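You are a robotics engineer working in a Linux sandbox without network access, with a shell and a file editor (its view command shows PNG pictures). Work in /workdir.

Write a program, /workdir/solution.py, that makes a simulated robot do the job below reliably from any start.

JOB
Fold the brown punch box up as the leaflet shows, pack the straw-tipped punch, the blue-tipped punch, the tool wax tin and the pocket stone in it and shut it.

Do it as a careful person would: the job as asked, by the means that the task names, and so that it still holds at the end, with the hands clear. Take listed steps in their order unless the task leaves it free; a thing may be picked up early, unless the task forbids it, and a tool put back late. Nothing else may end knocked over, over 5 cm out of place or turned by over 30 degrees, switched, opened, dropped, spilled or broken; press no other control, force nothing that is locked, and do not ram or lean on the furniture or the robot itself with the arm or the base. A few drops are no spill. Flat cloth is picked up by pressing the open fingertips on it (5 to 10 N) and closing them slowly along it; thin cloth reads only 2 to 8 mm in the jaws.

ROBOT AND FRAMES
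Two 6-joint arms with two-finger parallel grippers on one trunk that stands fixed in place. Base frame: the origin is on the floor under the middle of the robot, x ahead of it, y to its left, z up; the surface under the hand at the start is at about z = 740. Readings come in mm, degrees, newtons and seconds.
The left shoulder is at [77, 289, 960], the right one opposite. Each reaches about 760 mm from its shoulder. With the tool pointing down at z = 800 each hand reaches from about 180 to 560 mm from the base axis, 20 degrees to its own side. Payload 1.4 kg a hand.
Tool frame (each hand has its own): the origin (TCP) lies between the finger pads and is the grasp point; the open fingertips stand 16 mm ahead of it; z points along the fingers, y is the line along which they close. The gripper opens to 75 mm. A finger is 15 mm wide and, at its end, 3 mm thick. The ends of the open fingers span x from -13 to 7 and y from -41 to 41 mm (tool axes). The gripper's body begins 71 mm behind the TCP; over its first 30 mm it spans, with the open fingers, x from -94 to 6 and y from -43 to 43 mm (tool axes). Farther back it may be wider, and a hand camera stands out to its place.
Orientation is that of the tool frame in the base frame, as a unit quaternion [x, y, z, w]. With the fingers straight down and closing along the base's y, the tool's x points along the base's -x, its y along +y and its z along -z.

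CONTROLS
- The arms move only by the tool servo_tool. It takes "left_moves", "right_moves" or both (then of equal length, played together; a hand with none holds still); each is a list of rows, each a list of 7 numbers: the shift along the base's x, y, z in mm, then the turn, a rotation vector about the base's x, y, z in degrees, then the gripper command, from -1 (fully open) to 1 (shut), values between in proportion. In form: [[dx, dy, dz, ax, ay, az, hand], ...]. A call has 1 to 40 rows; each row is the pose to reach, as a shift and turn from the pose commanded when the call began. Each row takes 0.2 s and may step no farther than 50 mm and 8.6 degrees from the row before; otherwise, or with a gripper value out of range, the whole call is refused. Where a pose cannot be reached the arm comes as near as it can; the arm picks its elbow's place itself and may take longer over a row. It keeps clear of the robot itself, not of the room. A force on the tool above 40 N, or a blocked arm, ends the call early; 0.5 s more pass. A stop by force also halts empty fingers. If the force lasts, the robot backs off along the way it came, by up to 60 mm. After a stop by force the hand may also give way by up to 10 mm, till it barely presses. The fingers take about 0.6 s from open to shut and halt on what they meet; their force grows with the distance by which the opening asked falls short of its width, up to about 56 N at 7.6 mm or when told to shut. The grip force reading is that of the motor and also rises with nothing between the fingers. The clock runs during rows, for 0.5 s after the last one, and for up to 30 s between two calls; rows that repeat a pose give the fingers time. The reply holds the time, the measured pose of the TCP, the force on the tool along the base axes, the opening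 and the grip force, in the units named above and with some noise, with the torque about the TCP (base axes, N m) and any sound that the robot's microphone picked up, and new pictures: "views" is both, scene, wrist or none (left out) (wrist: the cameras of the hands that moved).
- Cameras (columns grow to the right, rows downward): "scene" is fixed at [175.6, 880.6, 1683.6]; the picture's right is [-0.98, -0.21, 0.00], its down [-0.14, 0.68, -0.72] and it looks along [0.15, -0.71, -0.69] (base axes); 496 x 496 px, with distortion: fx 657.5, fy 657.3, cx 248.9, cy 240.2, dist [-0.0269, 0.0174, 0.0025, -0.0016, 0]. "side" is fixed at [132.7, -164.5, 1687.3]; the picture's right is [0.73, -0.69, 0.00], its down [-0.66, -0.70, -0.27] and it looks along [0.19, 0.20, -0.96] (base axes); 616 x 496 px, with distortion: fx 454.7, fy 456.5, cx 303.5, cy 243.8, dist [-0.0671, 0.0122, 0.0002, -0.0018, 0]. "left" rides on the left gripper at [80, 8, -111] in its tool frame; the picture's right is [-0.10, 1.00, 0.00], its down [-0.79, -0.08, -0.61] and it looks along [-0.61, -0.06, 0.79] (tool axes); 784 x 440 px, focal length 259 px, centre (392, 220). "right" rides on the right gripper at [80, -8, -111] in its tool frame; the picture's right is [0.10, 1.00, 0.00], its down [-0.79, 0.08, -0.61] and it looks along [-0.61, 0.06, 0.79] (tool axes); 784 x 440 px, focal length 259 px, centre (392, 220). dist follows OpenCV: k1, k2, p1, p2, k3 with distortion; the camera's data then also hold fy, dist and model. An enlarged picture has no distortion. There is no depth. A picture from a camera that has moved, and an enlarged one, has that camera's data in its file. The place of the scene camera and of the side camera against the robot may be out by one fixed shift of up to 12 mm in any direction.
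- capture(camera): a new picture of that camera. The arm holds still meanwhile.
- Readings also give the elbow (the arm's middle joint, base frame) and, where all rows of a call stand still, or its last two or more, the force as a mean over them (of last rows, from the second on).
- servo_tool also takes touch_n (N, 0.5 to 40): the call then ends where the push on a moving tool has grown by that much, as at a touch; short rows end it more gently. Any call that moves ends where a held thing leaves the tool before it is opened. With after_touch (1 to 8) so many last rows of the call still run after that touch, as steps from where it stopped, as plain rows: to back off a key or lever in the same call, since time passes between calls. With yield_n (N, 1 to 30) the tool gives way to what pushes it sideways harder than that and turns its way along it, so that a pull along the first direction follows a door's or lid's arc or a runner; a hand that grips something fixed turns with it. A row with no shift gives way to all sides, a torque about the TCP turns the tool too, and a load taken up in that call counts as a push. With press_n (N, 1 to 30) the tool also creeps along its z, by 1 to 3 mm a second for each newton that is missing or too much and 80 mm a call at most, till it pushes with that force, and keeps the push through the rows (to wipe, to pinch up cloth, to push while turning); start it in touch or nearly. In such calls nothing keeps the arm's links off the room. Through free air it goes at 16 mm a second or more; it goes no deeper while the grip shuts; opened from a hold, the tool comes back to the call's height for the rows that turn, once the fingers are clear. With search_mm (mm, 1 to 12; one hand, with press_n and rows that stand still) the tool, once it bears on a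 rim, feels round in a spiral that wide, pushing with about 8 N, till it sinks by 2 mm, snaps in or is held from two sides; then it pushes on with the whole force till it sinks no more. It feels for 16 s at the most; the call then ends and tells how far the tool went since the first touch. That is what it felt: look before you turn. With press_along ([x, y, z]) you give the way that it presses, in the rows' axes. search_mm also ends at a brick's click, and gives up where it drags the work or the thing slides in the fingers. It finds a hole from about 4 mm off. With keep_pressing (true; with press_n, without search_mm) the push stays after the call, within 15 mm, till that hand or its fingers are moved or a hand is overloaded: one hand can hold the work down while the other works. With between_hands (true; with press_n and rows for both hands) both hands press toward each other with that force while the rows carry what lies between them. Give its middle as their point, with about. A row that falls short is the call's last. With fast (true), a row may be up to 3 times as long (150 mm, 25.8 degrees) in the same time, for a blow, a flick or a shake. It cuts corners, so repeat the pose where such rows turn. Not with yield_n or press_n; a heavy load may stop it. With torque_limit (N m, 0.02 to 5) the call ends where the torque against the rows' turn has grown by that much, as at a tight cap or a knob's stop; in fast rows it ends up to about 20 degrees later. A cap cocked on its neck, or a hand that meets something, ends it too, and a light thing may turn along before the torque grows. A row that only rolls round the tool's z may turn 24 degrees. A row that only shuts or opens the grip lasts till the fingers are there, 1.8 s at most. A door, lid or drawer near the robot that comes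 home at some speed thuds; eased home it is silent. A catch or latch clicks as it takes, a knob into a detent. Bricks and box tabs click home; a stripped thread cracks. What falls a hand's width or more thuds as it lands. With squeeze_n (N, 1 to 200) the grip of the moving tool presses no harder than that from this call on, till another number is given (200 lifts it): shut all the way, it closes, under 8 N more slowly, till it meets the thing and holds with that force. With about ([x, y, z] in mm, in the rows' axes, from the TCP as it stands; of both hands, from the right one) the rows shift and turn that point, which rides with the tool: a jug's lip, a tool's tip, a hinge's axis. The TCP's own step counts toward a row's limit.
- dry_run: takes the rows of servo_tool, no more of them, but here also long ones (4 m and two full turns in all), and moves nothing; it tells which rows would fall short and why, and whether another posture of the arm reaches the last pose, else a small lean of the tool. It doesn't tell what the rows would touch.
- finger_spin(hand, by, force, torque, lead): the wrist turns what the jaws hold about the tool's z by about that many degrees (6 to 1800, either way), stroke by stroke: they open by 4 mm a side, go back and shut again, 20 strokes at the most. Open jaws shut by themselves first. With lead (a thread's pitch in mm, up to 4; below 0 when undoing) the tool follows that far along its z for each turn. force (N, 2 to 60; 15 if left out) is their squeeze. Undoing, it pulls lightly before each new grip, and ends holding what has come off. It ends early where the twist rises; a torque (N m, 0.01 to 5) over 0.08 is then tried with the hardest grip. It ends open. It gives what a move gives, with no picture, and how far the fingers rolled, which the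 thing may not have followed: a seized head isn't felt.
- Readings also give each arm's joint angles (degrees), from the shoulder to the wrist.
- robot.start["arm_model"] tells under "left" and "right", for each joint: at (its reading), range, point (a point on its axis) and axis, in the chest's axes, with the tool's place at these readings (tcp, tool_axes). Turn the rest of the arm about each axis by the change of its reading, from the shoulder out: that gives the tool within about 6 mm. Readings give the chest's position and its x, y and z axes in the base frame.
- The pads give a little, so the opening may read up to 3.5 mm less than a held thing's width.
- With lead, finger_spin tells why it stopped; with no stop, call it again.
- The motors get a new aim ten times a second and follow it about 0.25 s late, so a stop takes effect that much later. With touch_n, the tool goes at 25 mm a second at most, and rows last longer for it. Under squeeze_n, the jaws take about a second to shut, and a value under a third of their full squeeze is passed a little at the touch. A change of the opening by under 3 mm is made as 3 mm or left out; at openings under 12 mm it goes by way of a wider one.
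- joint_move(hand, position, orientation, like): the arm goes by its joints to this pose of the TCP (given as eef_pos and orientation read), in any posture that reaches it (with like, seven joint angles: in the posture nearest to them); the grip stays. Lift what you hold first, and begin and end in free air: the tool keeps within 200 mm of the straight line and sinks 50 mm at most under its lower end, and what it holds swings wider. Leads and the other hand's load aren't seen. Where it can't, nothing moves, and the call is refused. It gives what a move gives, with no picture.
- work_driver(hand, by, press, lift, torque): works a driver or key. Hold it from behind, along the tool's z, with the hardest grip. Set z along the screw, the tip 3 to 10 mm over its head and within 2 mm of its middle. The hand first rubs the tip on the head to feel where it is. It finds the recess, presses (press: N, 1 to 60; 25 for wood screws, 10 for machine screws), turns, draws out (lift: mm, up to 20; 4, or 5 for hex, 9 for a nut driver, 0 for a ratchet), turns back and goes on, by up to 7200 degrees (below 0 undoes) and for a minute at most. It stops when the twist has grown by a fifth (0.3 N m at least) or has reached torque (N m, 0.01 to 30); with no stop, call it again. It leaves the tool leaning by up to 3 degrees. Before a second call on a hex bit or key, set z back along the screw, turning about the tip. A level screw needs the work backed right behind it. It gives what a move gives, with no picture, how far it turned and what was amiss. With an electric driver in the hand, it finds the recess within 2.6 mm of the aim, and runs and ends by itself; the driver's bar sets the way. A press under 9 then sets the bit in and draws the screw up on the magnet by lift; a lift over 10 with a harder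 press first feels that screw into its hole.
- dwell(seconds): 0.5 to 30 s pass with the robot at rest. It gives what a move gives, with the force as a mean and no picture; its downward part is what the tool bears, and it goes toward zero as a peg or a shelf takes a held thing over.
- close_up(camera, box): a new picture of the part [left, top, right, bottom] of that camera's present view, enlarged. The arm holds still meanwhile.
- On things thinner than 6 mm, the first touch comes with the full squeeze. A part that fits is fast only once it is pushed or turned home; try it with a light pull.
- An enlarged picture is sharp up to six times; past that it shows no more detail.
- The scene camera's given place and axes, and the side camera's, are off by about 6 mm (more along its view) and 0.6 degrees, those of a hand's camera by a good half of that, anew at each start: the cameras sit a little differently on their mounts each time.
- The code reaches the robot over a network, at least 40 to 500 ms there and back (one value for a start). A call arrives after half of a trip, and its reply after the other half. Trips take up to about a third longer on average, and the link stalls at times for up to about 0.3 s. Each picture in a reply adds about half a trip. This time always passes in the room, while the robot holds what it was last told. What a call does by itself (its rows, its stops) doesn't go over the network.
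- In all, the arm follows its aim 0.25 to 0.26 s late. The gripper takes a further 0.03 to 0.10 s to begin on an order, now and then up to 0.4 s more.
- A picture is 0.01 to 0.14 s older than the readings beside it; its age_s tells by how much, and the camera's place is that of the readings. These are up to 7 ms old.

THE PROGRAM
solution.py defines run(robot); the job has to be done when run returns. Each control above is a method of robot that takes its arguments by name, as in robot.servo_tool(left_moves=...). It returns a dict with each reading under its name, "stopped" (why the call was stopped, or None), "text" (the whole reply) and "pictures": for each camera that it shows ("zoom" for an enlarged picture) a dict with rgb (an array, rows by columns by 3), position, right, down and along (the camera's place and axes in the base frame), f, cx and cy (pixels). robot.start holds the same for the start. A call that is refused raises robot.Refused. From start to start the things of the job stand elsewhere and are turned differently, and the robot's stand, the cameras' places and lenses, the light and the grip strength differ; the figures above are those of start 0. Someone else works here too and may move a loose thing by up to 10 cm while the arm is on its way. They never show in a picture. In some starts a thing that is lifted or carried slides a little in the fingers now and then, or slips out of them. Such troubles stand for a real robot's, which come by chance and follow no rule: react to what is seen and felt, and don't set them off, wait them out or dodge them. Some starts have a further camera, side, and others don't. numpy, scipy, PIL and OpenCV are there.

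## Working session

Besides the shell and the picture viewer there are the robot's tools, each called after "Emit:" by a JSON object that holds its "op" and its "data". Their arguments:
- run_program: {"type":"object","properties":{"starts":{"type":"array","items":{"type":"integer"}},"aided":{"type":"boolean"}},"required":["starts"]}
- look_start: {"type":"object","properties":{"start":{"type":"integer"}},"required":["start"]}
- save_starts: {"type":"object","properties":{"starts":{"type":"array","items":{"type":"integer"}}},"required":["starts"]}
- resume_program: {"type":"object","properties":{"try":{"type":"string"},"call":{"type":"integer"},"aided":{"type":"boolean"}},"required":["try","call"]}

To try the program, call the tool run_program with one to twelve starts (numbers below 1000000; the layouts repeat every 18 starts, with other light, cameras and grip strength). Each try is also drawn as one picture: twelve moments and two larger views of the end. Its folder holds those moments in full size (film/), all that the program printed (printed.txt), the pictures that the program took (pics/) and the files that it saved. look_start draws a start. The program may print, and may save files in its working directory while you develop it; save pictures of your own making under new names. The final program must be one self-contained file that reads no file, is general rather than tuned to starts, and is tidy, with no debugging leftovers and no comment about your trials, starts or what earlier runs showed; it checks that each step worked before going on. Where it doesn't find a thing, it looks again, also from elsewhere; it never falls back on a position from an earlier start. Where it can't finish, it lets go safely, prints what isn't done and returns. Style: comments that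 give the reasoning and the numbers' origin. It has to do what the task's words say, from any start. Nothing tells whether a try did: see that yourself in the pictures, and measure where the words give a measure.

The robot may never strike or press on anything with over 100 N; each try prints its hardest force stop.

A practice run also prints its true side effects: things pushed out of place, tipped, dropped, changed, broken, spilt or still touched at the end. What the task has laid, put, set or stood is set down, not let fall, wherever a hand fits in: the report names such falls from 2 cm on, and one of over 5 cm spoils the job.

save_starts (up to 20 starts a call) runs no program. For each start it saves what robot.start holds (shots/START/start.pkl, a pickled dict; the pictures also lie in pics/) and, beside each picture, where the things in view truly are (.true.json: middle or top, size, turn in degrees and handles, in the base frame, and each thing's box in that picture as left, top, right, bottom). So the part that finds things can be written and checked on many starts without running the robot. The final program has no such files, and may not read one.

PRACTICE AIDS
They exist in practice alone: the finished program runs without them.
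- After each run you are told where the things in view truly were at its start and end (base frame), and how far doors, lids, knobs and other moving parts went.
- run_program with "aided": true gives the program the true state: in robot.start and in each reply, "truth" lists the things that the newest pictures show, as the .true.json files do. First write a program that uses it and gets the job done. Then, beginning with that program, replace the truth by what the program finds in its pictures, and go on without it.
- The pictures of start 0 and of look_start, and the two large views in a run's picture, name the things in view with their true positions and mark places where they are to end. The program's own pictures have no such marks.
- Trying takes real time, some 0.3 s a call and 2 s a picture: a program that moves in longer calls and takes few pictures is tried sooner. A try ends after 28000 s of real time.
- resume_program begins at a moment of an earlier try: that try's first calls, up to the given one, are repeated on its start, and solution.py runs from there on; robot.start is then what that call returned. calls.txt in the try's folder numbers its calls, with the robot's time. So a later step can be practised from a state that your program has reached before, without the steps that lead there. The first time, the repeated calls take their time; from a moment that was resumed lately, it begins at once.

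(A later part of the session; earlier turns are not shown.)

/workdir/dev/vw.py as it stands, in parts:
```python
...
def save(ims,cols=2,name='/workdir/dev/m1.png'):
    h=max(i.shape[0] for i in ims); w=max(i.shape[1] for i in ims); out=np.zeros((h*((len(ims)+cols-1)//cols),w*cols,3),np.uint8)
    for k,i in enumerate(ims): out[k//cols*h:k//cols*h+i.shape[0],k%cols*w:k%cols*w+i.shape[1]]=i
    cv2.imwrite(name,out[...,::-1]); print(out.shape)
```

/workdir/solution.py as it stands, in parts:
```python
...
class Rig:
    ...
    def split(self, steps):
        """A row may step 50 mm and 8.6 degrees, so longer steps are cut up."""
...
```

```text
truly, parts that move: brown punch box left front ear turns from 90 (shut) to 0 (open) degrees: -0 at the start, -70.1 to 144.5 on the way, 89.6 at the end; brown punch box left side turns from 90 (shut) to 0 (open) degrees: -0 at the start, -0 to 158.2 on the way, 90.5 at the end; brown punch box left back ear turns from 90 (shut) to 0 (open) degrees: 0 at the start, -70 to 167.2 on the way, 89.4 at the end; brown punch box front wall turns from 90 (shut) to 0 (open) degrees: -0 at the start, -0.5 to 90.7 on the way, 89.4 at the end; brown punch box wall top turns from 90 (shut) to 0 (open) degrees: -0 at the start, -0 to 98.4 on the way, 83.2 at the end; brown punch box inner wall turns from 90 (shut) to 0 (open) degrees: 0 at the start, 0 to 110.4 on the way, 95.8 at the end; brown punch box back wall turns from 90 (shut) to 0 (open) degrees: -0 at the start, -0.8 to 90.9 on the way, 87.4 at the end; brown punch box left lid wing turns from 90 (shut) to 0 (open) degrees: 0 at the start, -0.3 to 159.7 on the way, 87.7 at the end
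The box is folded, packed and shut.

start 98: the program ran to its end; ended at 1278 s after 627 calls; force stops 0; side effects: none; picture: runs/127_start98/film.png
truly, at the start (base frame, mm): brown punch box middle [432.0, 108.0, 741.0], turned 109.0 degrees; straw-tipped punch middle [285.0, 329.0, 749.0], turned 34.0 degrees; brown punch box inside top [430.0, 108.0, 743.0], turned 109.0 degrees; blue-tipped punch middle [279.0, 236.0, 748.0], turned -18.0 degrees; tool wax tin middle [378.0, -185.0, 749.0], turned -155.0 degrees; pocket stone middle [458.0, -149.0, 748.0], turned -146.0 degrees; brown punch box right back ear middle [318.0, 173.0, 741.0], turned to 0.0 degrees (shut 90.0, open 0.0); brown punch box right side middle [399.0, 202.0, 741.0], turned to -0.0 degrees (shut 90.0, open 0.0); brown punch box left lid wing middle [300.0, -32.0, 741.0], turned to 0.0 degrees (shut 90.0, open 0.0); brown punch box right lid wing middle [241.0, 135.0, 741.0], turned to 0.0 degrees (shut 90.0, open 0.0); brown punch box back wall middle [350.0, 80.0, 741.0], turned to -0.0 degrees (shut 90.0, open 0.0); brown punch box lid flap middle [201.0, 27.0, 741.0], turned to 0.0 degrees (shut 90.0, open 0.0); brown punch box lid middle [273.0, 52.0, 741.0], turned to -0.0 degrees (shut 90.0, open 0.0); brown punch box right front ear middle [483.0, 231.0, 741.0], turned to -0.0 degrees (shut 90.0, open 0.0); brown punch box left back ear middle [384.0, -14.0, 741.0], turned to 0.0 degrees (shut 90.0, open 0.0); brown punch box front wall middle [514.0, 137.0, 741.0], turned to -0.0 degrees (shut 90.0, open 0.0)
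truly, at the end (base frame, mm): brown punch box middle [385.0, -50.0, 741.0], turned -1.0 degrees; straw-tipped punch middle [389.0, -1.0, 752.0], turned 0.0 degrees; brown punch box inside top [385.0, -48.0, 743.0], turned -1.0 degrees; blue-tipped punch middle [389.0, -26.0, 751.0], turned -12.0 degrees; tool wax tin middle [348.0, -65.0, 752.0], turned -96.0 degrees; brown punch box wall top middle [383.0, -111.0, 787.0], turned to 83.4 degrees (shut 90.0, open 0.0); brown punch box front wall middle [383.0, -114.0, 764.0], turned to 89.4 degrees (shut 90.0, open 0.0); brown punch box inner wall middle [383.0, -107.0, 765.0], turned to 95.7 degrees (shut 90.0, open 0.0); brown punch box lid flap middle [383.0, -103.0, 763.0], turned to 84.3 degrees (shut 90.0, open 0.0); brown punch box right front ear middle [431.0, -112.0, 764.0], turned to 89.6 degrees (shut 90.0, open 0.0); brown punch box left front ear middle [335.0, -110.0, 764.0], turned to 89.6 degrees (shut 90.0, open 0.0); brown punch box back wall middle [386.0, 15.0, 764.0], turned to 87.3 degrees (shut 90.0, open 0.0); brown punch box lid middle [385.0, -43.0, 784.0], turned to 95.2 degrees (shut 90.0, open 0.0); brown punch box left back ear middle [335.0, 12.0, 764.0], turned to 89.4 degrees (shut 90.0, open 0.0); brown punch box right back ear middle [437.0, 10.0, 764.0], turned to 89.4 degrees (shut 90.0, open 0.0); brown punch box right side middle [461.0, -52.0, 764.0], turned to 89.9 degrees (shut 90.0, open 0.0)
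truly, parts that move: brown punch box right back ear turns from 90 (shut) to 0 (open) degrees: 0 at the start, -70.3 to 156.7 on the way, 89.4 at the end; brown punch box right side turns from 90 (shut) to 0 (open) degrees: -0 at the start, -0 to 158.2 on the way, 89.9 at the end; brown punch box left lid wing turns from 90 (shut) to 0 (open) degrees: 0 at the start, -0.4 to 157.9 on the way, 87.7 at the end; brown punch box right lid wing turns from 90 (shut) to 0 (open) degrees: 0 at the start, -0.4 to 153 on the way, 87.7 at the end; brown punch box back wall turns from 90 (shut) to 0 (open) degrees: -0 at the start, -0.4 to 90.9 on the way, 87.3 at the end; brown punch box lid flap turns from 90 (shut) to 0 (open) degrees: 0 at the start, -15 to 118.7 on the way, 84.3 at the end; brown punch box lid turns from 90 (shut) to 0 (open) degrees: -0 at the start, -0 to 95.2 on the way, 95.2 at the end; brown punch box right front ear turns from 90 (shut) to 0 (open) degrees: -0 at the start, -70.3 to 146.6 on the way, 89.6 at the end
The box is folded, packed and shut.

start 99: the program ran to its end; ended at 1176 s after 635 calls; force stops 0; side effects: none; picture: runs/127_start99/film.png
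truly, at the start (base frame, mm): brown punch box middle [453.0, 1.0, 741.0], turned 81.0 degrees; straw-tipped punch middle [500.0, 252.0, 749.0], turned -103.0 degrees; brown punch box inside top [451.0, 1.0, 743.0], turned 81.0 degrees; blue-tipped punch middle [297.0, 197.0, 748.0], turned 41.0 degrees; tool wax tin middle [269.0, -198.0, 749.0], turned 26.0 degrees; pocket stone middle [450.0, -193.0, 748.0], turned 141.0 degrees; brown punch box left back ear middle [353.0, -84.0, 741.0], turned to 0.0 degrees (shut 90.0, open 0.0); brown punch box left lid wing middle [271.0, -61.0, 741.0], turned to 0.0 degrees (shut 90.0, open 0.0); brown punch box left side middle [438.0, -97.0, 741.0], turned to -0.0 degrees (shut 90.0, open 0.0); brown punch box back wall middle [367.0, 14.0, 741.0], turned to -0.0 degrees (shut 90.0, open 0.0); brown punch box lid middle [287.0, 26.0, 741.0], turned to -0.0 degrees (shut 90.0, open 0.0); brown punch box right lid wing middle [297.0, 114.0, 741.0], turned to 0.0 degrees (shut 90.0, open 0.0); brown punch box lid flap middle [211.0, 38.0, 741.0], turned to -0.0 degrees (shut 90.0, open 0.0); brown punch box right back ear middle [383.0, 112.0, 741.0], turned to 0.0 degrees (shut 90.0, open 0.0); brown punch box left front ear middle [526.0, -111.0, 741.0], turned to -0.0 degrees (shut 90.0, open 0.0); brown punch box right side middle [468.0, 99.0, 741.0], turned to -0.0 degrees (shut 90.0, open 0.0)
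truly, at the end (base frame, mm): brown punch box middle [377.0, -49.0, 741.0], turned -1.0 degrees; straw-tipped punch middle [378.0, 1.0, 752.0], turned 179.0 degrees; brown punch box inside top [377.0, -47.0, 743.0], turned -1.0 degrees; blue-tipped punch middle [380.0, -26.0, 751.0], turned -11.0 degrees; tool wax tin middle [338.0, -67.0, 752.0], turned 85.0 degrees; brown punch box wall top middle [375.0, -110.0, 787.0], turned to 81.6 degrees (shut 90.0, open 0.0); brown punch box front wall middle [375.0, -113.0, 764.0], turned to 89.4 degrees (shut 90.0, open 0.0); brown punch box inner wall middle [376.0, -106.0, 765.0], turned to 97.4 degrees (shut 90.0, open 0.0); brown punch box right front ear middle [423.0, -110.0, 764.0], turned to 89.6 degrees (shut 90.0, open 0.0); brown punch box lid flap middle [376.0, -101.0, 762.0], turned to 83.7 degrees (shut 90.0, open 0.0); brown punch box left front ear middle [328.0, -109.0, 764.0], turned to 89.6 degrees (shut 90.0, open 0.0); brown punch box back wall middle [378.0, 16.0, 764.0], turned to 87.4 degrees (shut 90.0, open 0.0); brown punch box lid middle [377.0, -42.0, 783.0], turned to 95.8 degrees (shut 90.0, open 0.0); brown punch box left back ear middle [327.0, 13.0, 764.0], turned to 89.4 degrees (shut 90.0, open 0.0); brown punch box right back ear middle [429.0, 11.0, 764.0], turned to 89.4 degrees (shut 90.0, open 0.0); brown punch box right side middle [453.0, -50.0, 764.0], turned to 90.0 degrees (shut 90.0, open 0.0)
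truly, parts that move: brown punch box left back ear turns from 90 (shut) to 0 (open) degrees: 0 at the start, -75.1 to 169.7 on the way, 89.4 at the end; brown punch box left lid wing turns from 90 (shut) to 0 (open) degrees: 0 at the start, 0 to 159.1 on the way, 88.4 at the end; brown punch box left side turns from 90 (shut) to 0 (open) degrees: -0 at the start, -0.1 to 159.7 on the way, 90 at the end; brown punch box back wall turns from 90 (shut) to 0 (open) degrees: -0 at the start, -0.5 to 91.1 on the way, 87.4 at the end; brown punch box lid turns from 90 (shut) to 0 (open) degrees: -0 at the start, -0 to 95.8 on the way, 95.8 at the end; brown punch box right lid wing turns from 90 (shut) to 0 (open) degrees: 0 at the start, 0 to 158.8 on the way, 87.7 at the end; brown punch box lid flap turns from 90 (shut) to 0 (open) degrees: -0 at the start, -16.1 to 122.2 on the way, 83.7 at the end; brown punch box right back ear turns from 90 (shut) to 0 (open) degrees: 0 at the start, -68.8 to 163.5 on the way, 89.4 at the end
The box is folded, packed and shut.

start 100: the program ran to its end; ended at 1104 s after 600 calls; force stops 0; side effects: none; picture: runs/127_start100/film.png
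truly, at the start (base frame, mm): brown punch box middle [365.0, -116.0, 741.0], turned -96.0 degrees; straw-tipped punch middle [334.0, 124.0, 749.0], turned -100.0 degrees; brown punch box inside top [367.0, -116.0, 743.0], turned -96.0 degrees; blue-tipped punch middle [551.0, 86.0, 748.0], turned 95.0 degrees; tool wax tin middle [321.0, -326.0, 749.0], turned 160.0 degrees; pocket stone middle [468.0, -298.0, 748.0], turned 130.0 degrees; brown punch box left front ear middle [287.0, -8.0, 741.0], turned to -0.0 degrees (shut 90.0, open 0.0); brown punch box right side middle [355.0, -214.0, 741.0], turned to -0.0 degrees (shut 90.0, open 0.0); brown punch box right back ear middle [440.0, -223.0, 741.0], turned to 0.0 degrees (shut 90.0, open 0.0); brown punch box left side middle [376.0, -17.0, 741.0], turned to -0.0 degrees (shut 90.0, open 0.0); brown punch box wall top middle [253.0, -104.0, 741.0], turned to -0.0 degrees (shut 90.0, open 0.0); brown punch box front wall middle [279.0, -106.0, 741.0], turned to -0.0 degrees (shut 90.0, open 0.0); brown punch box inner wall middle [228.0, -101.0, 741.0], turned to 0.0 degrees (shut 90.0, open 0.0); brown punch box right front ear middle [266.0, -204.0, 741.0], turned to -0.0 degrees (shut 90.0, open 0.0); brown punch box right lid wing middle [526.0, -222.0, 741.0], turned to 0.0 degrees (shut 90.0, open 0.0); brown punch box left back ear middle [462.0, -27.0, 741.0], turned to 0.0 degrees (shut 90.0, open 0.0)
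truly, at the end (base frame, mm): brown punch box middle [391.0, -49.0, 741.0], turned -1.0 degrees; brown punch box inside top [391.0, -48.0, 743.0], turned -1.0 degrees; blue-tipped punch middle [399.0, -29.0, 751.0], turned 175.0 degrees; tool wax tin middle [352.0, -68.0, 752.0], turned -140.0 degrees; pocket stone middle [415.0, -79.0, 751.0], turned 179.0 degrees; brown punch box wall top middle [390.0, -110.0, 787.0], turned to 83.3 degrees (shut 90.0, open 0.0); brown punch box front wall middle [390.0, -114.0, 764.0], turned to 89.4 degrees (shut 90.0, open 0.0); brown punch box inner wall middle [390.0, -107.0, 765.0], turned to 95.7 degrees (shut 90.0, open 0.0); brown punch box lid flap middle [390.0, -102.0, 762.0], turned to 83.7 degrees (shut 90.0, open 0.0); brown punch box right front ear middle [438.0, -111.0, 764.0], turned to 89.6 degrees (shut 90.0, open 0.0); brown punch box left front ear middle [342.0, -110.0, 764.0], turned to 89.6 degrees (shut 90.0, open 0.0); brown punch box back wall middle [392.0, 16.0, 764.0], turned to 87.4 degrees (shut 90.0, open 0.0); brown punch box lid middle [391.0, -42.0, 783.0], turned to 95.8 degrees (shut 90.0, open 0.0); brown punch box left back ear middle [341.0, 12.0, 764.0], turned to 89.4 degrees (shut 90.0, open 0.0); brown punch box right back ear middle [443.0, 11.0, 764.0], turned to 89.4 degrees (shut 90.0, open 0.0); brown punch box right side middle [467.0, -50.0, 764.0], turned to 90.0 degrees (shut 90.0, open 0.0)
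truly, parts that move: brown punch box left front ear turns from 90 (shut) to 0 (open) degrees: -0 at the start, -71.7 to 150.7 on the way, 89.6 at the end; brown punch box right side turns from 90 (shut) to 0 (open) degrees: -0 at the start, -0 to 158.7 on the way, 90 at the end; brown punch box right back ear turns from 90 (shut) to 0 (open) degrees: 0 at the start, -71.6 to 168.6 on the way, 89.4 at the end; brown punch box left side turns from 90 (shut) to 0 (open) degrees: -0 at the start, -0 to 158.7 on the way, 89.9 at the end; brown punch box wall top turns from 90 (shut) to 0 (open) degrees: -0 at the start, -0 to 98.3 on the way, 83.3 at the end; brown punch box front wall turns from 90 (shut) to 0 (open) degrees: -0 at the start, -0 to 90.6 on the way, 89.4 at the end; brown punch box inner wall turns from 90 (shut) to 0 (open) degrees: 0 at the start, 0 to 111.2 on the way, 95.7 at the end; brown punch box right front ear turns from 90 (shut) to 0 (open) degrees: -0 at the start, -71.7 to 145.5 on the way, 89.6 at the end
The box is folded, packed and shut.

start 101: the program ran to its end; ended at 1080 s after 595 calls; force stops 0; side effects: none; picture: runs/127_start101/film.png
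truly, at the start (base frame, mm): brown punch box middle [456.0, -25.0, 741.0], turned -90.0 degrees; straw-tipped punch middle [485.0, 240.0, 749.0], turned -76.0 degrees; brown punch box inside top [458.0, -25.0, 743.0], turned -90.0 degrees; blue-tipped punch middle [365.0, 311.0, 748.0], turned 20.0 degrees; tool wax tin middle [508.0, -299.0, 749.0], turned -25.0 degrees; pocket stone middle [603.0, -172.0, 748.0], turned 55.0 degrees; brown punch box left front ear middle [367.0, 75.0, 741.0], turned to -0.0 degrees (shut 90.0, open 0.0); brown punch box inner wall middle [318.0, -24.0, 741.0], turned to 0.0 degrees (shut 90.0, open 0.0); brown punch box wall top middle [343.0, -24.0, 741.0], turned to -0.0 degrees (shut 90.0, open 0.0); brown punch box front wall middle [369.0, -24.0, 741.0], turned to -0.0 degrees (shut 90.0, open 0.0); brown punch box left side middle [457.0, 75.0, 741.0], turned to -0.0 degrees (shut 90.0, open 0.0); brown punch box right front ear middle [366.0, -123.0, 741.0], turned to -0.0 degrees (shut 90.0, open 0.0); brown punch box left back ear middle [543.0, 74.0, 741.0], turned to 0.0 degrees (shut 90.0, open 0.0); brown punch box right side middle [455.0, -124.0, 741.0], turned to -0.0 degrees (shut 90.0, open 0.0); brown punch box back wall middle [543.0, -25.0, 741.0], turned to -0.0 degrees (shut 90.0, open 0.0)
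truly, at the end (base frame, mm): brown punch box middle [384.0, -54.0, 741.0], turned -2.0 degrees; straw-tipped punch middle [388.0, -6.0, 752.0], turned -3.0 degrees; brown punch box inside top [384.0, -52.0, 743.0], turned -2.0 degrees; blue-tipped punch middle [389.0, -33.0, 751.0], turned -12.0 degrees; tool wax tin middle [346.0, -72.0, 752.0], turned 36.0 degrees; pocket stone middle [408.0, -84.0, 751.0], turned -1.0 degrees; brown punch box wall top middle [382.0, -115.0, 787.0], turned to 82.7 degrees (shut 90.0, open 0.0); brown punch box front wall middle [382.0, -118.0, 764.0], turned to 89.4 degrees (shut 90.0, open 0.0); brown punch box inner wall middle [382.0, -111.0, 765.0], turned to 96.3 degrees (shut 90.0, open 0.0); brown punch box lid flap middle [382.0, -106.0, 762.0], turned to 83.7 degrees (shut 90.0, open 0.0); brown punch box right front ear middle [430.0, -116.0, 764.0], turned to 89.6 degrees (shut 90.0, open 0.0); brown punch box left front ear middle [334.0, -113.0, 764.0], turned to 89.6 degrees (shut 90.0, open 0.0); brown punch box back wall middle [386.0, 11.0, 764.0], turned to 87.4 degrees (shut 90.0, open 0.0); brown punch box lid middle [384.0, -47.0, 783.0], turned to 95.8 degrees (shut 90.0, open 0.0); brown punch box left back ear middle [335.0, 9.0, 764.0], turned to 89.4 degrees (shut 90.0, open 0.0); brown punch box right back ear middle [437.0, 6.0, 764.0], turned to 89.4 degrees (shut 90.0, open 0.0)
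truly, parts that move: brown punch box left front ear turns from 90 (shut) to 0 (open) degrees: -0 at the start, -70.9 to 145.7 on the way, 89.6 at the end; brown punch box inner wall turns from 90 (shut) to 0 (open) degrees: 0 at the start, 0 to 111 on the way, 96.3 at the end; brown punch box wall top turns from 90 (shut) to 0 (open) degrees: -0 at the start, -0 to 98.3 on the way, 82.7 at the end; brown punch box front wall turns from 90 (shut) to 0 (open) degrees: -0 at the start, -0.1 to 90.6 on the way, 89.4 at the end; brown punch box left side turns from 90 (shut) to 0 (open) degrees: -0 at the start, -0 to 158.4 on the way, 90.1 at the end; brown punch box right front ear turns from 90 (shut) to 0 (open) degrees: -0 at the start, -75.4 to 145.6 on the way, 89.6 at the end; brown punch box left back ear turns from 90 (shut) to 0 (open) degrees: 0 at the start, -70.8 to 167.8 on the way, 89.4 at the end; brown punch box right side turns from 90 (shut) to 0 (open) degrees: -0 at the start, -0 to 159.8 on the way, 90.1 at the end
The box is folded, packed and shut.

start 230004: the program ran to its end; ended at 1243 s after 647 calls; force stops 0; side effects: none; picture: runs/127_start230004/film.png
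truly, at the start (base frame, mm): brown punch box middle [345.0, -6.0, 741.0], turned -91.0 degrees; straw-tipped punch middle [439.0, 257.0, 749.0], turned 12.0 degrees; brown punch box inside top [347.0, -6.0, 743.0], turned -91.0 degrees; blue-tipped punch middle [305.0, 187.0, 748.0], turned -26.0 degrees; tool wax tin middle [515.0, -205.0, 749.0], turned 27.0 degrees; pocket stone middle [293.0, -249.0, 748.0], turned -133.0 degrees; brown punch box right front ear middle [255.0, -104.0, 741.0], turned to -0.0 degrees (shut 90.0, open 0.0); brown punch box right side middle [344.0, -105.0, 741.0], turned to -0.0 degrees (shut 90.0, open 0.0); brown punch box left side middle [347.0, 93.0, 741.0], turned to -0.0 degrees (shut 90.0, open 0.0); brown punch box left front ear middle [257.0, 94.0, 741.0], turned to -0.0 degrees (shut 90.0, open 0.0); brown punch box right back ear middle [430.0, -106.0, 741.0], turned to 0.0 degrees (shut 90.0, open 0.0); brown punch box front wall middle [259.0, -5.0, 741.0], turned to -0.0 degrees (shut 90.0, open 0.0); brown punch box left back ear middle [433.0, 92.0, 741.0], turned to 0.0 degrees (shut 90.0, open 0.0); brown punch box wall top middle [233.0, -5.0, 741.0], turned to -0.0 degrees (shut 90.0, open 0.0); brown punch box inner wall middle [207.0, -4.0, 741.0], turned to 0.0 degrees (shut 90.0, open 0.0); brown punch box back wall middle [432.0, -7.0, 741.0], turned to -0.0 degrees (shut 90.0, open 0.0)
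truly, at the end (base frame, mm): brown punch box middle [395.0, -49.0, 741.0], turned 0.0 degrees; straw-tipped punch middle [402.0, -3.0, 752.0], turned -1.0 degrees; brown punch box inside top [395.0, -47.0, 743.0], turned 0.0 degrees; blue-tipped punch middle [401.0, -29.0, 751.0], turned -13.0 degrees; tool wax tin middle [355.0, -70.0, 752.0], turned 86.0 degrees; brown punch box wall top middle [394.0, -110.0, 787.0], turned to 83.0 degrees (shut 90.0, open 0.0); brown punch box front wall middle [394.0, -113.0, 764.0], turned to 89.4 degrees (shut 90.0, open 0.0); brown punch box inner wall middle [394.0, -106.0, 765.0], turned to 96.1 degrees (shut 90.0, open 0.0); brown punch box lid flap middle [394.0, -102.0, 762.0], turned to 83.7 degrees (shut 90.0, open 0.0); brown punch box right front ear middle [442.0, -110.0, 764.0], turned to 89.6 degrees (shut 90.0, open 0.0); brown punch box left front ear middle [346.0, -110.0, 764.0], turned to 89.6 degrees (shut 90.0, open 0.0); brown punch box back wall middle [395.0, 16.0, 764.0], turned to 87.4 degrees (shut 90.0, open 0.0); brown punch box lid middle [395.0, -42.0, 783.0], turned to 95.8 degrees (shut 90.0, open 0.0); brown punch box left back ear middle [344.0, 12.0, 764.0], turned to 89.4 degrees (shut 90.0, open 0.0); brown punch box right side middle [471.0, -50.0, 764.0], turned to 89.9 degrees (shut 90.0, open 0.0); brown punch box left side middle [318.0, -48.0, 764.0], turned to 89.9 degrees (shut 90.0, open 0.0)
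truly, parts that move: brown punch box right front ear turns from 90 (shut) to 0 (open) degrees: -0 at the start, -75.3 to 145.7 on the way, 89.6 at the end; brown punch box right side turns from 90 (shut) to 0 (open) degrees: -0 at the start, -0 to 159.8 on the way, 89.9 at the end; brown punch box left side turns from 90 (shut) to 0 (open) degrees: -0 at the start, -0 to 159.6 on the way, 89.9 at the end; brown punch box left front ear turns from 90 (shut) to 0 (open) degrees: -0 at the start, -74.8 to 142.3 on the way, 89.6 at the end; brown punch box right back ear turns from 90 (shut) to 0 (open) degrees: 0 at the start, -75.3 to 166.4 on the way, 89.4 at the end; brown punch box front wall turns from 90 (shut) to 0 (open) degrees: -0 at the start, -0 to 90.6 on the way, 89.4 at the end; brown punch box left back ear turns from 90 (shut) to 0 (open) degrees: 0 at the start, -74.7 to 170.6 on the way, 89.4 at the end; brown punch box wall top turns from 90 (shut) to 0 (open) degrees: -0 at the start, -0 to 98.2 on the way, 83 at the end
raising the right side: the finger did not get under the side; trying again
The box is folded, packed and shut.

start 450011: the program ran to its end; ended at 1144 s after 601 calls; force stops 0; side effects: none; picture: runs/127_start450011/film.png
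truly, at the start (base frame, mm): brown punch box middle [456.0, -24.0, 741.0], turned -90.0 degrees; straw-tipped punch middle [485.0, 240.0, 749.0], turned -76.0 degrees; brown punch box inside top [458.0, -25.0, 743.0], turned -90.0 degrees; blue-tipped punch middle [365.0, 311.0, 748.0], turned 20.0 degrees; tool wax tin middle [508.0, -299.0, 749.0], turned -24.0 degrees; pocket stone middle [603.0, -172.0, 748.0], turned 55.0 degrees; brown punch box right front ear middle [366.0, -123.0, 741.0], turned to -0.0 degrees (shut 90.0, open 0.0); brown punch box inner wall middle [318.0, -24.0, 741.0], turned to 0.0 degrees (shut 90.0, open 0.0); brown punch box wall top middle [343.0, -24.0, 741.0], turned to -0.0 degrees (shut 90.0, open 0.0); brown punch box front wall middle [369.0, -24.0, 741.0], turned to -0.0 degrees (shut 90.0, open 0.0); brown punch box right side middle [455.0, -124.0, 741.0], turned to -0.0 degrees (shut 90.0, open 0.0); brown punch box left front ear middle [367.0, 75.0, 741.0], turned to -0.0 degrees (shut 90.0, open 0.0); brown punch box left side middle [457.0, 75.0, 741.0], turned to -0.0 degrees (shut 90.0, open 0.0); brown punch box right back ear middle [542.0, -124.0, 741.0], turned to 0.0 degrees (shut 90.0, open 0.0); brown punch box back wall middle [543.0, -25.0, 741.0], turned to -0.0 degrees (shut 90.0, open 0.0); brown punch box left back ear middle [543.0, 74.0, 741.0], turned to 0.0 degrees (shut 90.0, open 0.0)
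truly, at the end (base frame, mm): brown punch box middle [386.0, -52.0, 741.0], turned -2.0 degrees; straw-tipped punch middle [387.0, -6.0, 752.0], turned 2.0 degrees; brown punch box inside top [386.0, -50.0, 743.0], turned -2.0 degrees; blue-tipped punch middle [386.0, -32.0, 751.0], turned 169.0 degrees; tool wax tin middle [347.0, -72.0, 752.0], turned 34.0 degrees; pocket stone middle [411.0, -84.0, 751.0], turned -3.0 degrees; brown punch box wall top middle [384.0, -113.0, 787.0], turned to 82.5 degrees (shut 90.0, open 0.0); brown punch box front wall middle [384.0, -116.0, 764.0], turned to 89.4 degrees (shut 90.0, open 0.0); brown punch box inner wall middle [384.0, -109.0, 765.0], turned to 96.5 degrees (shut 90.0, open 0.0); brown punch box lid flap middle [384.0, -104.0, 762.0], turned to 83.7 degrees (shut 90.0, open 0.0); brown punch box left front ear middle [336.0, -111.0, 764.0], turned to 89.6 degrees (shut 90.0, open 0.0); brown punch box back wall middle [389.0, 13.0, 764.0], turned to 87.4 degrees (shut 90.0, open 0.0); brown punch box lid middle [387.0, -45.0, 783.0], turned to 95.8 degrees (shut 90.0, open 0.0); brown punch box left back ear middle [338.0, 11.0, 764.0], turned to 89.4 degrees (shut 90.0, open 0.0); brown punch box right back ear middle [440.0, 7.0, 764.0], turned to 89.4 degrees (shut 90.0, open 0.0); brown punch box right side middle [463.0, -55.0, 764.0], turned to 90.0 degrees (shut 90.0, open 0.0)
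truly, parts that move: brown punch box right front ear turns from 90 (shut) to 0 (open) degrees: -0 at the start, -75.6 to 145.7 on the way, 89.6 at the end; brown punch box inner wall turns from 90 (shut) to 0 (open) degrees: 0 at the start, 0 to 110.5 on the way, 96.5 at the end; brown punch box wall top turns from 90 (shut) to 0 (open) degrees: -0 at the start, -0 to 98.3 on the way, 82.5 at the end; brown punch box front wall turns from 90 (shut) to 0 (open) degrees: -0 at the start, -0 to 90.6 on the way, 89.4 at the end; brown punch box right side turns from 90 (shut) to 0 (open) degrees: -0 at the start, -0 to 159.9 on the way, 90 at the end; brown punch box left front ear turns from 90 (shut) to 0 (open) degrees: -0 at the start, -73.4 to 145.5 on the way, 89.6 at the end; brown punch box left side turns from 90 (shut) to 0 (open) degrees: -0 at the start, -0 to 159.2 on the way, 90.1 at the end; brown punch box right back ear turns from 90 (shut) to 0 (open) degrees: 0 at the start, -75.6 to 160.9 on the way, 89.4 at the end
The box is folded, packed and shut.

start 670033: the program ran to its end; ended at 1390 s after 663 calls; force stops 0; side effects: none; picture: runs/127_start670033/film.png
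truly, at the start (base frame, mm): brown punch box middle [443.0, -48.0, 741.0], turned 121.0 degrees; straw-tipped punch middle [244.0, 222.0, 749.0], turned -102.0 degrees; brown punch box inside top [441.0, -49.0, 743.0], turned 121.0 degrees; blue-tipped punch middle [465.0, 229.0, 748.0], turned -28.0 degrees; tool wax tin middle [358.0, -374.0, 749.0], turned 83.0 degrees; pocket stone middle [450.0, -241.0, 748.0], turned -89.0 degrees; brown punch box left lid wing middle [341.0, -212.0, 741.0], turned to 0.0 degrees (shut 90.0, open 0.0); brown punch box left back ear middle [419.0, -177.0, 741.0], turned to 0.0 degrees (shut 90.0, open 0.0); brown punch box lid middle [298.0, -134.0, 741.0], turned to -0.0 degrees (shut 90.0, open 0.0); brown punch box back wall middle [368.0, -93.0, 741.0], turned to -0.0 degrees (shut 90.0, open 0.0); brown punch box lid flap middle [232.0, -174.0, 741.0], turned to 0.0 degrees (shut 90.0, open 0.0); brown punch box right side middle [392.0, 37.0, 741.0], turned to -0.0 degrees (shut 90.0, open 0.0); brown punch box right back ear middle [318.0, -7.0, 741.0], turned to 0.0 degrees (shut 90.0, open 0.0); brown punch box right front ear middle [469.0, 82.0, 741.0], turned to -0.0 degrees (shut 90.0, open 0.0); brown punch box left side middle [493.0, -134.0, 741.0], turned to -0.0 degrees (shut 90.0, open 0.0); brown punch box right lid wing middle [250.0, -60.0, 741.0], turned to 0.0 degrees (shut 90.0, open 0.0)
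truly, at the end (base frame, mm): brown punch box middle [399.0, -52.0, 741.0], turned -2.0 degrees; straw-tipped punch middle [397.0, -4.0, 752.0], turned 179.0 degrees; brown punch box inside top [399.0, -50.0, 743.0], turned -2.0 degrees; blue-tipped punch middle [399.0, -30.0, 751.0], turned -14.0 degrees; tool wax tin middle [357.0, -79.0, 752.0], turned 142.0 degrees; pocket stone middle [423.0, -82.0, 751.0], turned -3.0 degrees; brown punch box wall top middle [397.0, -113.0, 787.0], turned to 82.8 degrees (shut 90.0, open 0.0); brown punch box front wall middle [397.0, -116.0, 764.0], turned to 89.4 degrees (shut 90.0, open 0.0); brown punch box inner wall middle [397.0, -109.0, 765.0], turned to 96.2 degrees (shut 90.0, open 0.0); brown punch box lid flap middle [397.0, -105.0, 762.0], turned to 83.7 degrees (shut 90.0, open 0.0); brown punch box left front ear middle [349.0, -111.0, 764.0], turned to 89.6 degrees (shut 90.0, open 0.0); brown punch box back wall middle [401.0, 13.0, 764.0], turned to 87.4 degrees (shut 90.0, open 0.0); brown punch box lid middle [399.0, -45.0, 783.0], turned to 95.8 degrees (shut 90.0, open 0.0); brown punch box left back ear middle [350.0, 11.0, 764.0], turned to 89.4 degrees (shut 90.0, open 0.0); brown punch box right back ear middle [452.0, 7.0, 764.0], turned to 89.4 degrees (shut 90.0, open 0.0); brown punch box right side middle [475.0, -54.0, 764.0], turned to 89.9 degrees (shut 90.0, open 0.0)
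truly, parts that move: brown punch box left lid wing turns from 90 (shut) to 0 (open) degrees: 0 at the start, 0 to 158.7 on the way, 88.5 at the end; brown punch box left back ear turns from 90 (shut) to 0 (open) degrees: 0 at the start, -72.8 to 171.5 on the way, 89.4 at the end; brown punch box lid turns from 90 (shut) to 0 (open) degrees: -0 at the start, -0 to 95.8 on the way, 95.8 at the end; brown punch box back wall turns from 90 (shut) to 0 (open) degrees: -0 at the start, -0.4 to 91.1 on the way, 87.4 at the end; brown punch box lid flap turns from 90 (shut) to 0 (open) degrees: 0 at the start, -15.8 to 125.9 on the way, 83.7 at the end; brown punch box right side turns from 90 (shut) to 0 (open) degrees: -0 at the start, -0.1 to 158.7 on the way, 89.9 at the end; brown punch box right back ear turns from 90 (shut) to 0 (open) degrees: 0 at the start, -71.8 to 160.2 on the way, 89.4 at the end; brown punch box right front ear turns from 90 (shut) to 0 (open) degrees: -0 at the start, -71.8 to 145.8 on the way, 89.6 at the end
The box is folded, packed and shut.

start 810016: the program ran to its end; ended at 1148 s after 623 calls; force stops 0; side effects: none; picture: runs/127_start810016/film.png
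truly, at the start (base frame, mm): brown punch box middle [371.0, 84.0, 741.0], turned -95.0 degrees; straw-tipped punch middle [403.0, 232.0, 749.0], turned 152.0 degrees; brown punch box inside top [373.0, 84.0, 743.0], turned -95.0 degrees; blue-tipped punch middle [270.0, 324.0, 748.0], turned -121.0 degrees; tool wax tin middle [257.0, -226.0, 749.0], turned 173.0 degrees; pocket stone middle [438.0, -207.0, 748.0], turned 178.0 degrees; brown punch box right front ear middle [274.0, -7.0, 741.0], turned to -0.0 degrees (shut 90.0, open 0.0); brown punch box right side middle [362.0, -15.0, 741.0], turned to -0.0 degrees (shut 90.0, open 0.0); brown punch box front wall middle [285.0, 92.0, 741.0], turned to -0.0 degrees (shut 90.0, open 0.0); brown punch box wall top middle [259.0, 94.0, 741.0], turned to -0.0 degrees (shut 90.0, open 0.0); brown punch box inner wall middle [234.0, 96.0, 741.0], turned to 0.0 degrees (shut 90.0, open 0.0); brown punch box right back ear middle [448.0, -23.0, 741.0], turned to 0.0 degrees (shut 90.0, open 0.0); brown punch box left front ear middle [292.0, 190.0, 741.0], turned to -0.0 degrees (shut 90.0, open 0.0); brown punch box left side middle [380.0, 182.0, 741.0], turned to -0.0 degrees (shut 90.0, open 0.0); brown punch box back wall middle [458.0, 76.0, 741.0], turned to -0.0 degrees (shut 90.0, open 0.0); brown punch box left back ear middle [466.0, 174.0, 741.0], turned to 0.0 degrees (shut 90.0, open 0.0)
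truly, at the end (base frame, mm): brown punch box middle [390.0, -57.0, 741.0], turned -1.0 degrees; straw-tipped punch middle [386.0, -12.0, 752.0], turned 176.0 degrees; brown punch box inside top [390.0, -55.0, 743.0], turned -1.0 degrees; blue-tipped punch middle [390.0, -34.0, 751.0], turned 170.0 degrees; pocket stone middle [413.0, -86.0, 751.0], turned 178.0 degrees; brown punch box wall top middle [389.0, -118.0, 787.0], turned to 81.9 degrees (shut 90.0, open 0.0); brown punch box front wall middle [389.0, -121.0, 764.0], turned to 89.4 degrees (shut 90.0, open 0.0); brown punch box inner wall middle [389.0, -114.0, 765.0], turned to 97.1 degrees (shut 90.0, open 0.0); brown punch box lid flap middle [389.0, -109.0, 763.0], turned to 84.4 degrees (shut 90.0, open 0.0); brown punch box right front ear middle [437.0, -119.0, 764.0], turned to 89.6 degrees (shut 90.0, open 0.0); brown punch box left front ear middle [341.0, -116.0, 764.0], turned to 89.6 degrees (shut 90.0, open 0.0); brown punch box back wall middle [391.0, 8.0, 764.0], turned to 87.3 degrees (shut 90.0, open 0.0); brown punch box lid middle [390.0, -50.0, 784.0], turned to 95.2 degrees (shut 90.0, open 0.0); brown punch box left back ear middle [340.0, 5.0, 764.0], turned to 89.4 degrees (shut 90.0, open 0.0); brown punch box right side middle [466.0, -58.0, 764.0], turned to 89.9 degrees (shut 90.0, open 0.0); brown punch box right lid wing middle [463.0, -53.0, 767.0], turned to 87.7 degrees (shut 90.0, open 0.0)
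truly, parts that move: brown punch box right front ear turns from 90 (shut) to 0 (open) degrees: -0 at the start, -70.6 to 148.3 on the way, 89.6 at the end; brown punch box right side turns from 90 (shut) to 0 (open) degrees: -0 at the start, -0 to 158.4 on the way, 89.9 at the end; brown punch box front wall turns from 90 (shut) to 0 (open) degrees: -0 at the start, -0 to 90.6 on the way, 89.4 at the end; brown punch box wall top turns from 90 (shut) to 0 (open) degrees: -0 at the start, -0 to 98.2 on the way, 81.9 at the end; brown punch box inner wall turns from 90 (shut) to 0 (open) degrees: 0 at the start, 0 to 111 on the way, 97.1 at the end; brown punch box right back ear turns from 90 (shut) to 0 (open) degrees: 0 at the start, -70.6 to 172 on the way, 89.4 at the end; brown punch box left front ear turns from 90 (shut) to 0 (open) degrees: -0 at the start, -73.3 to 147.2 on the way, 89.6 at the end; brown punch box left side turns from 90 (shut) to 0 (open) degrees: -0 at the start, -0 to 159.2 on the way, 90 at the end
The box is folded, packed and shut.

start 950027: the program ran to its end; ended at 1207 s after 634 calls; force stops 0; side effects: none; picture: runs/127_start950027/film.png
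truly, at the start (base frame, mm): brown punch box middle [508.0, -148.0, 741.0], turned 55.0 degrees; straw-tipped punch middle [411.0, 84.0, 749.0], turned 12.0 degrees; brown punch box inside top [506.0, -147.0, 743.0], turned 55.0 degrees; blue-tipped punch middle [547.0, 95.0, 748.0], turned -145.0 degrees; tool wax tin middle [525.0, -419.0, 749.0], turned 170.0 degrees; pocket stone middle [440.0, -368.0, 748.0], turned 64.0 degrees; folded blue t-shirt middle [540.0, 458.0, 769.0], turned -89.0 degrees; folded blue t-shirt middle [536.0, 448.0, 749.0], turned -91.0 degrees; brown punch box right lid wing middle [418.0, 22.0, 741.0], turned to 0.0 degrees (shut 90.0, open 0.0)
truly, at the end (base frame, mm): brown punch box middle [395.0, -53.0, 741.0], turned -2.0 degrees; straw-tipped punch middle [395.0, -4.0, 752.0], turned 0.0 degrees; brown punch box inside top [395.0, -51.0, 743.0], turned -2.0 degrees; blue-tipped punch middle [398.0, -32.0, 751.0], turned -12.0 degrees; tool wax tin middle [353.0, -78.0, 752.0], turned -129.0 degrees; pocket stone middle [416.0, -82.0, 751.0], turned -2.0 degrees; brown punch box wall top middle [393.0, -114.0, 787.0], turned to 84.0 degrees (shut 90.0, open 0.0); brown punch box front wall middle [393.0, -117.0, 764.0], turned to 89.4 degrees (shut 90.0, open 0.0); brown punch box inner wall middle [393.0, -110.0, 765.0], turned to 95.0 degrees (shut 90.0, open 0.0); brown punch box lid flap middle [393.0, -105.0, 762.0], turned to 83.8 degrees (shut 90.0, open 0.0); brown punch box left front ear middle [345.0, -112.0, 764.0], turned to 89.6 degrees (shut 90.0, open 0.0); brown punch box right front ear middle [441.0, -115.0, 764.0], turned to 89.6 degrees (shut 90.0, open 0.0); brown punch box back wall middle [398.0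, 12.0, 764.0], turned to 87.4 degrees (shut 90.0, open 0.0); brown punch box lid middle [396.0, -46.0, 783.0], turned to 95.8 degrees (shut 90.0, open 0.0); brown punch box left back ear middle [346.0, 10.0, 764.0], turned to 89.4 degrees (shut 90.0, open 0.0); brown punch box right back ear middle [448.0, 6.0, 764.0], turned to 89.4 degrees (shut 90.0, open 0.0)
truly, parts that move: brown punch box right lid wing turns from 90 (shut) to 0 (open) degrees: 0 at the start, -0.2 to 153.4 on the way, 87.7 at the end; brown punch box left back ear turns from 90 (shut) to 0 (open) degrees: 0 at the start, -71.9 to 167.4 on the way, 89.4 at the end; brown punch box left side turns from 90 (shut) to 0 (open) degrees: -0 at the start, -0.1 to 158.8 on the way, 90.2 at the end; brown punch box left lid wing turns from 90 (shut) to 0 (open) degrees: 0 at the start, -0.5 to 159.7 on the way, 88.1 at the end; brown punch box back wall turns from 90 (shut) to 0 (open) degrees: -0 at the start, -0.7 to 91.1 on the way, 87.4 at the end; brown punch box lid flap turns from 90 (shut) to 0 (open) degrees: 0 at the start, -15.8 to 128.6 on the way, 83.8 at the end; brown punch box lid turns from 90 (shut) to 0 (open) degrees: -0 at the start, -0.1 to 95.8 on the way, 95.8 at the end; brown punch box right back ear turns from 90 (shut) to 0 (open) degrees: 0 at the start, -74.3 to 165.3 on the way, 89.4 at the end
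The box is folded, packed and shut.
```

```bash
cd /workdir && python3 - <<'E'
from PIL import Image, ImageDraw
import glob
def hand(s): return sorted([f for f in glob.glob(f'runs/127_start{s}/pics/*.png') if f.endswith(('_left.png','_right.png'))])
W,H=330,250
sheet=Image.new('RGB',(6*W,4*H))
for i,s in enumerate([780020,96,97,98,99,100,101,230004,450011,670033,810016,950027]):
    fs=hand(s)
    for k,f in enumerate((fs[-6],fs[-1])):
        im=Image.open(f).convert('RGB').crop((400,0,730,250))
        ImageDraw.Draw(im).text((3,3),f"{s} {f.split('/')[-1]}",fill=(255,255,0))
        sheet.paste(im,((i%6)*W,((i//6)*2+k)*H))
sheet.save('dev/check_127.png')
E
cmp solution.py dev/cand_125.py && cmp solution.py runs/127_start96/solution.py && echo final; grep -nE "^(import|from) |open\(|pickle|truth|start [0-9]" solution.py; cat runs/12[57]_start*/printed.txt | sort | uniq -c
```

```text
final
1:import re
2:from contextlib import suppress
3:from functools import partial
4:from itertools import chain, product
6:import cv2
7:import numpy as np
8:from scipy.linalg import block_diag
9:from scipy.spatial.transform import Rotation
     24 The box is folded, packed and shut.
      1 raising the right side: the finger did not get under the side; trying again
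```

View /workdir/dev/check_127.png

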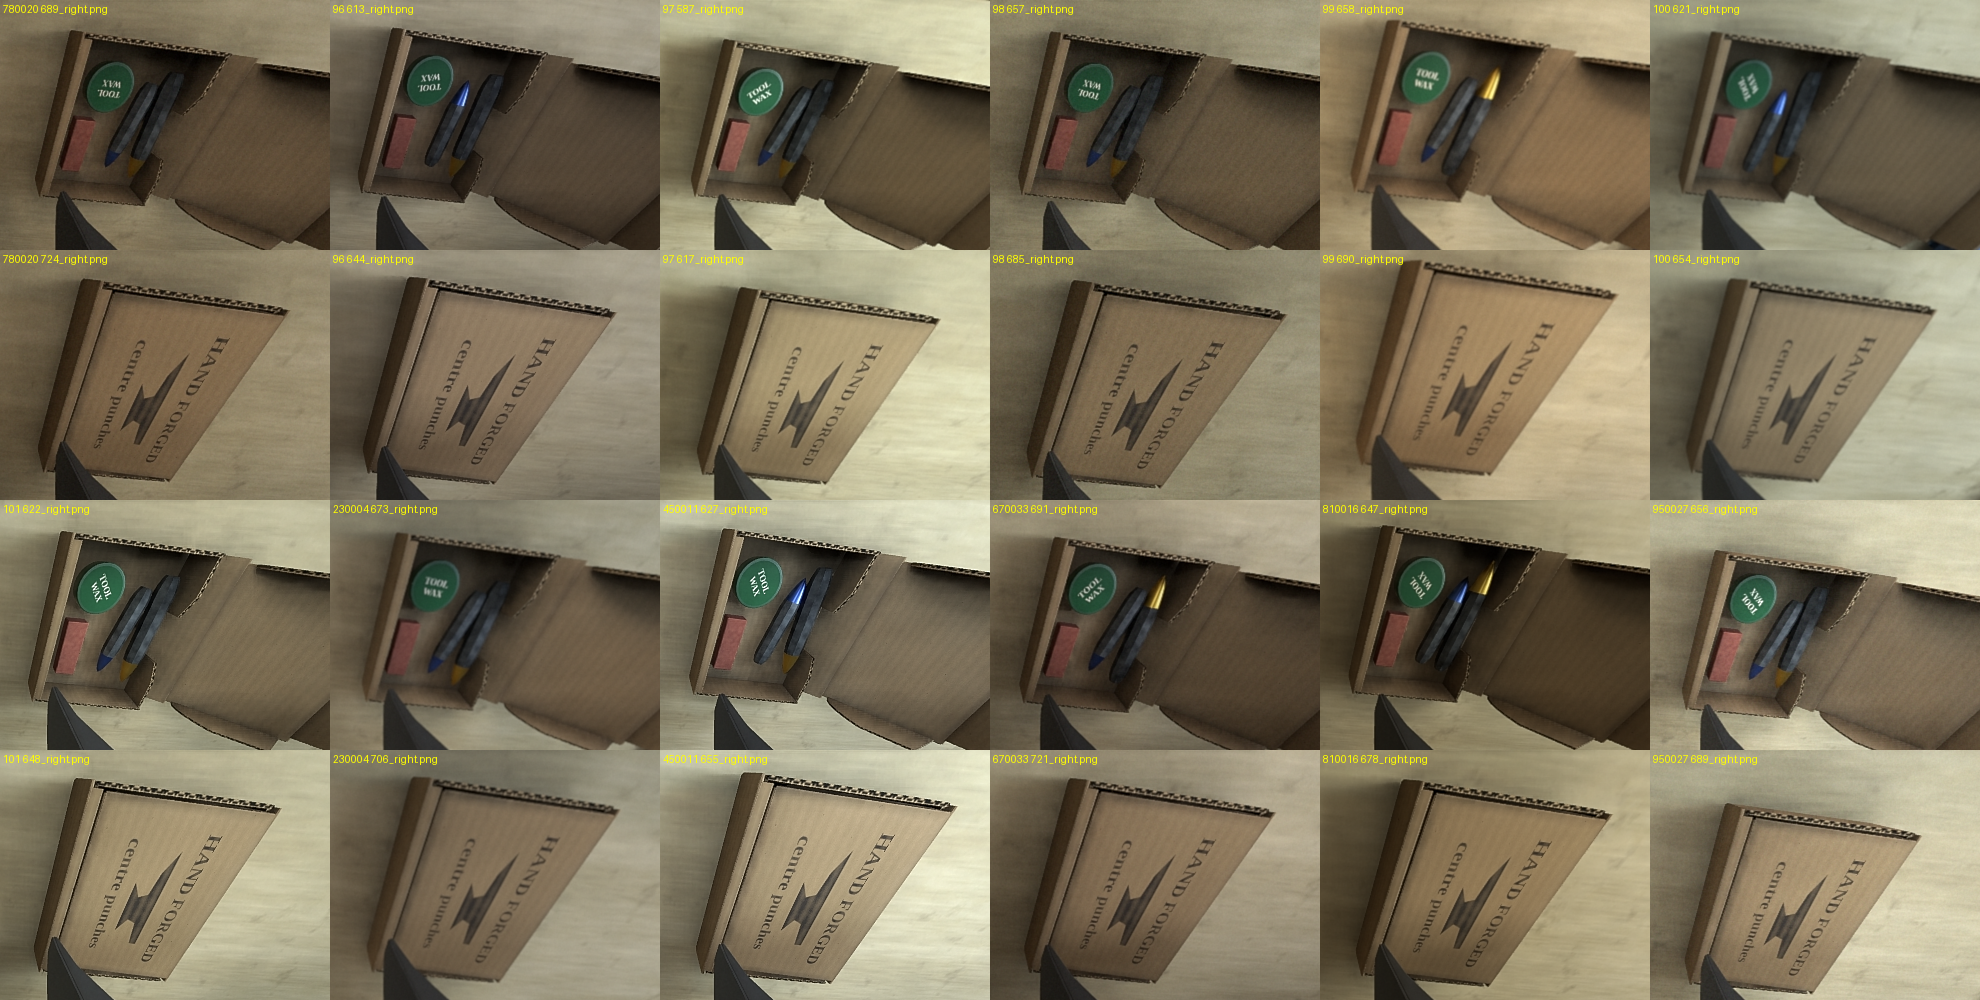

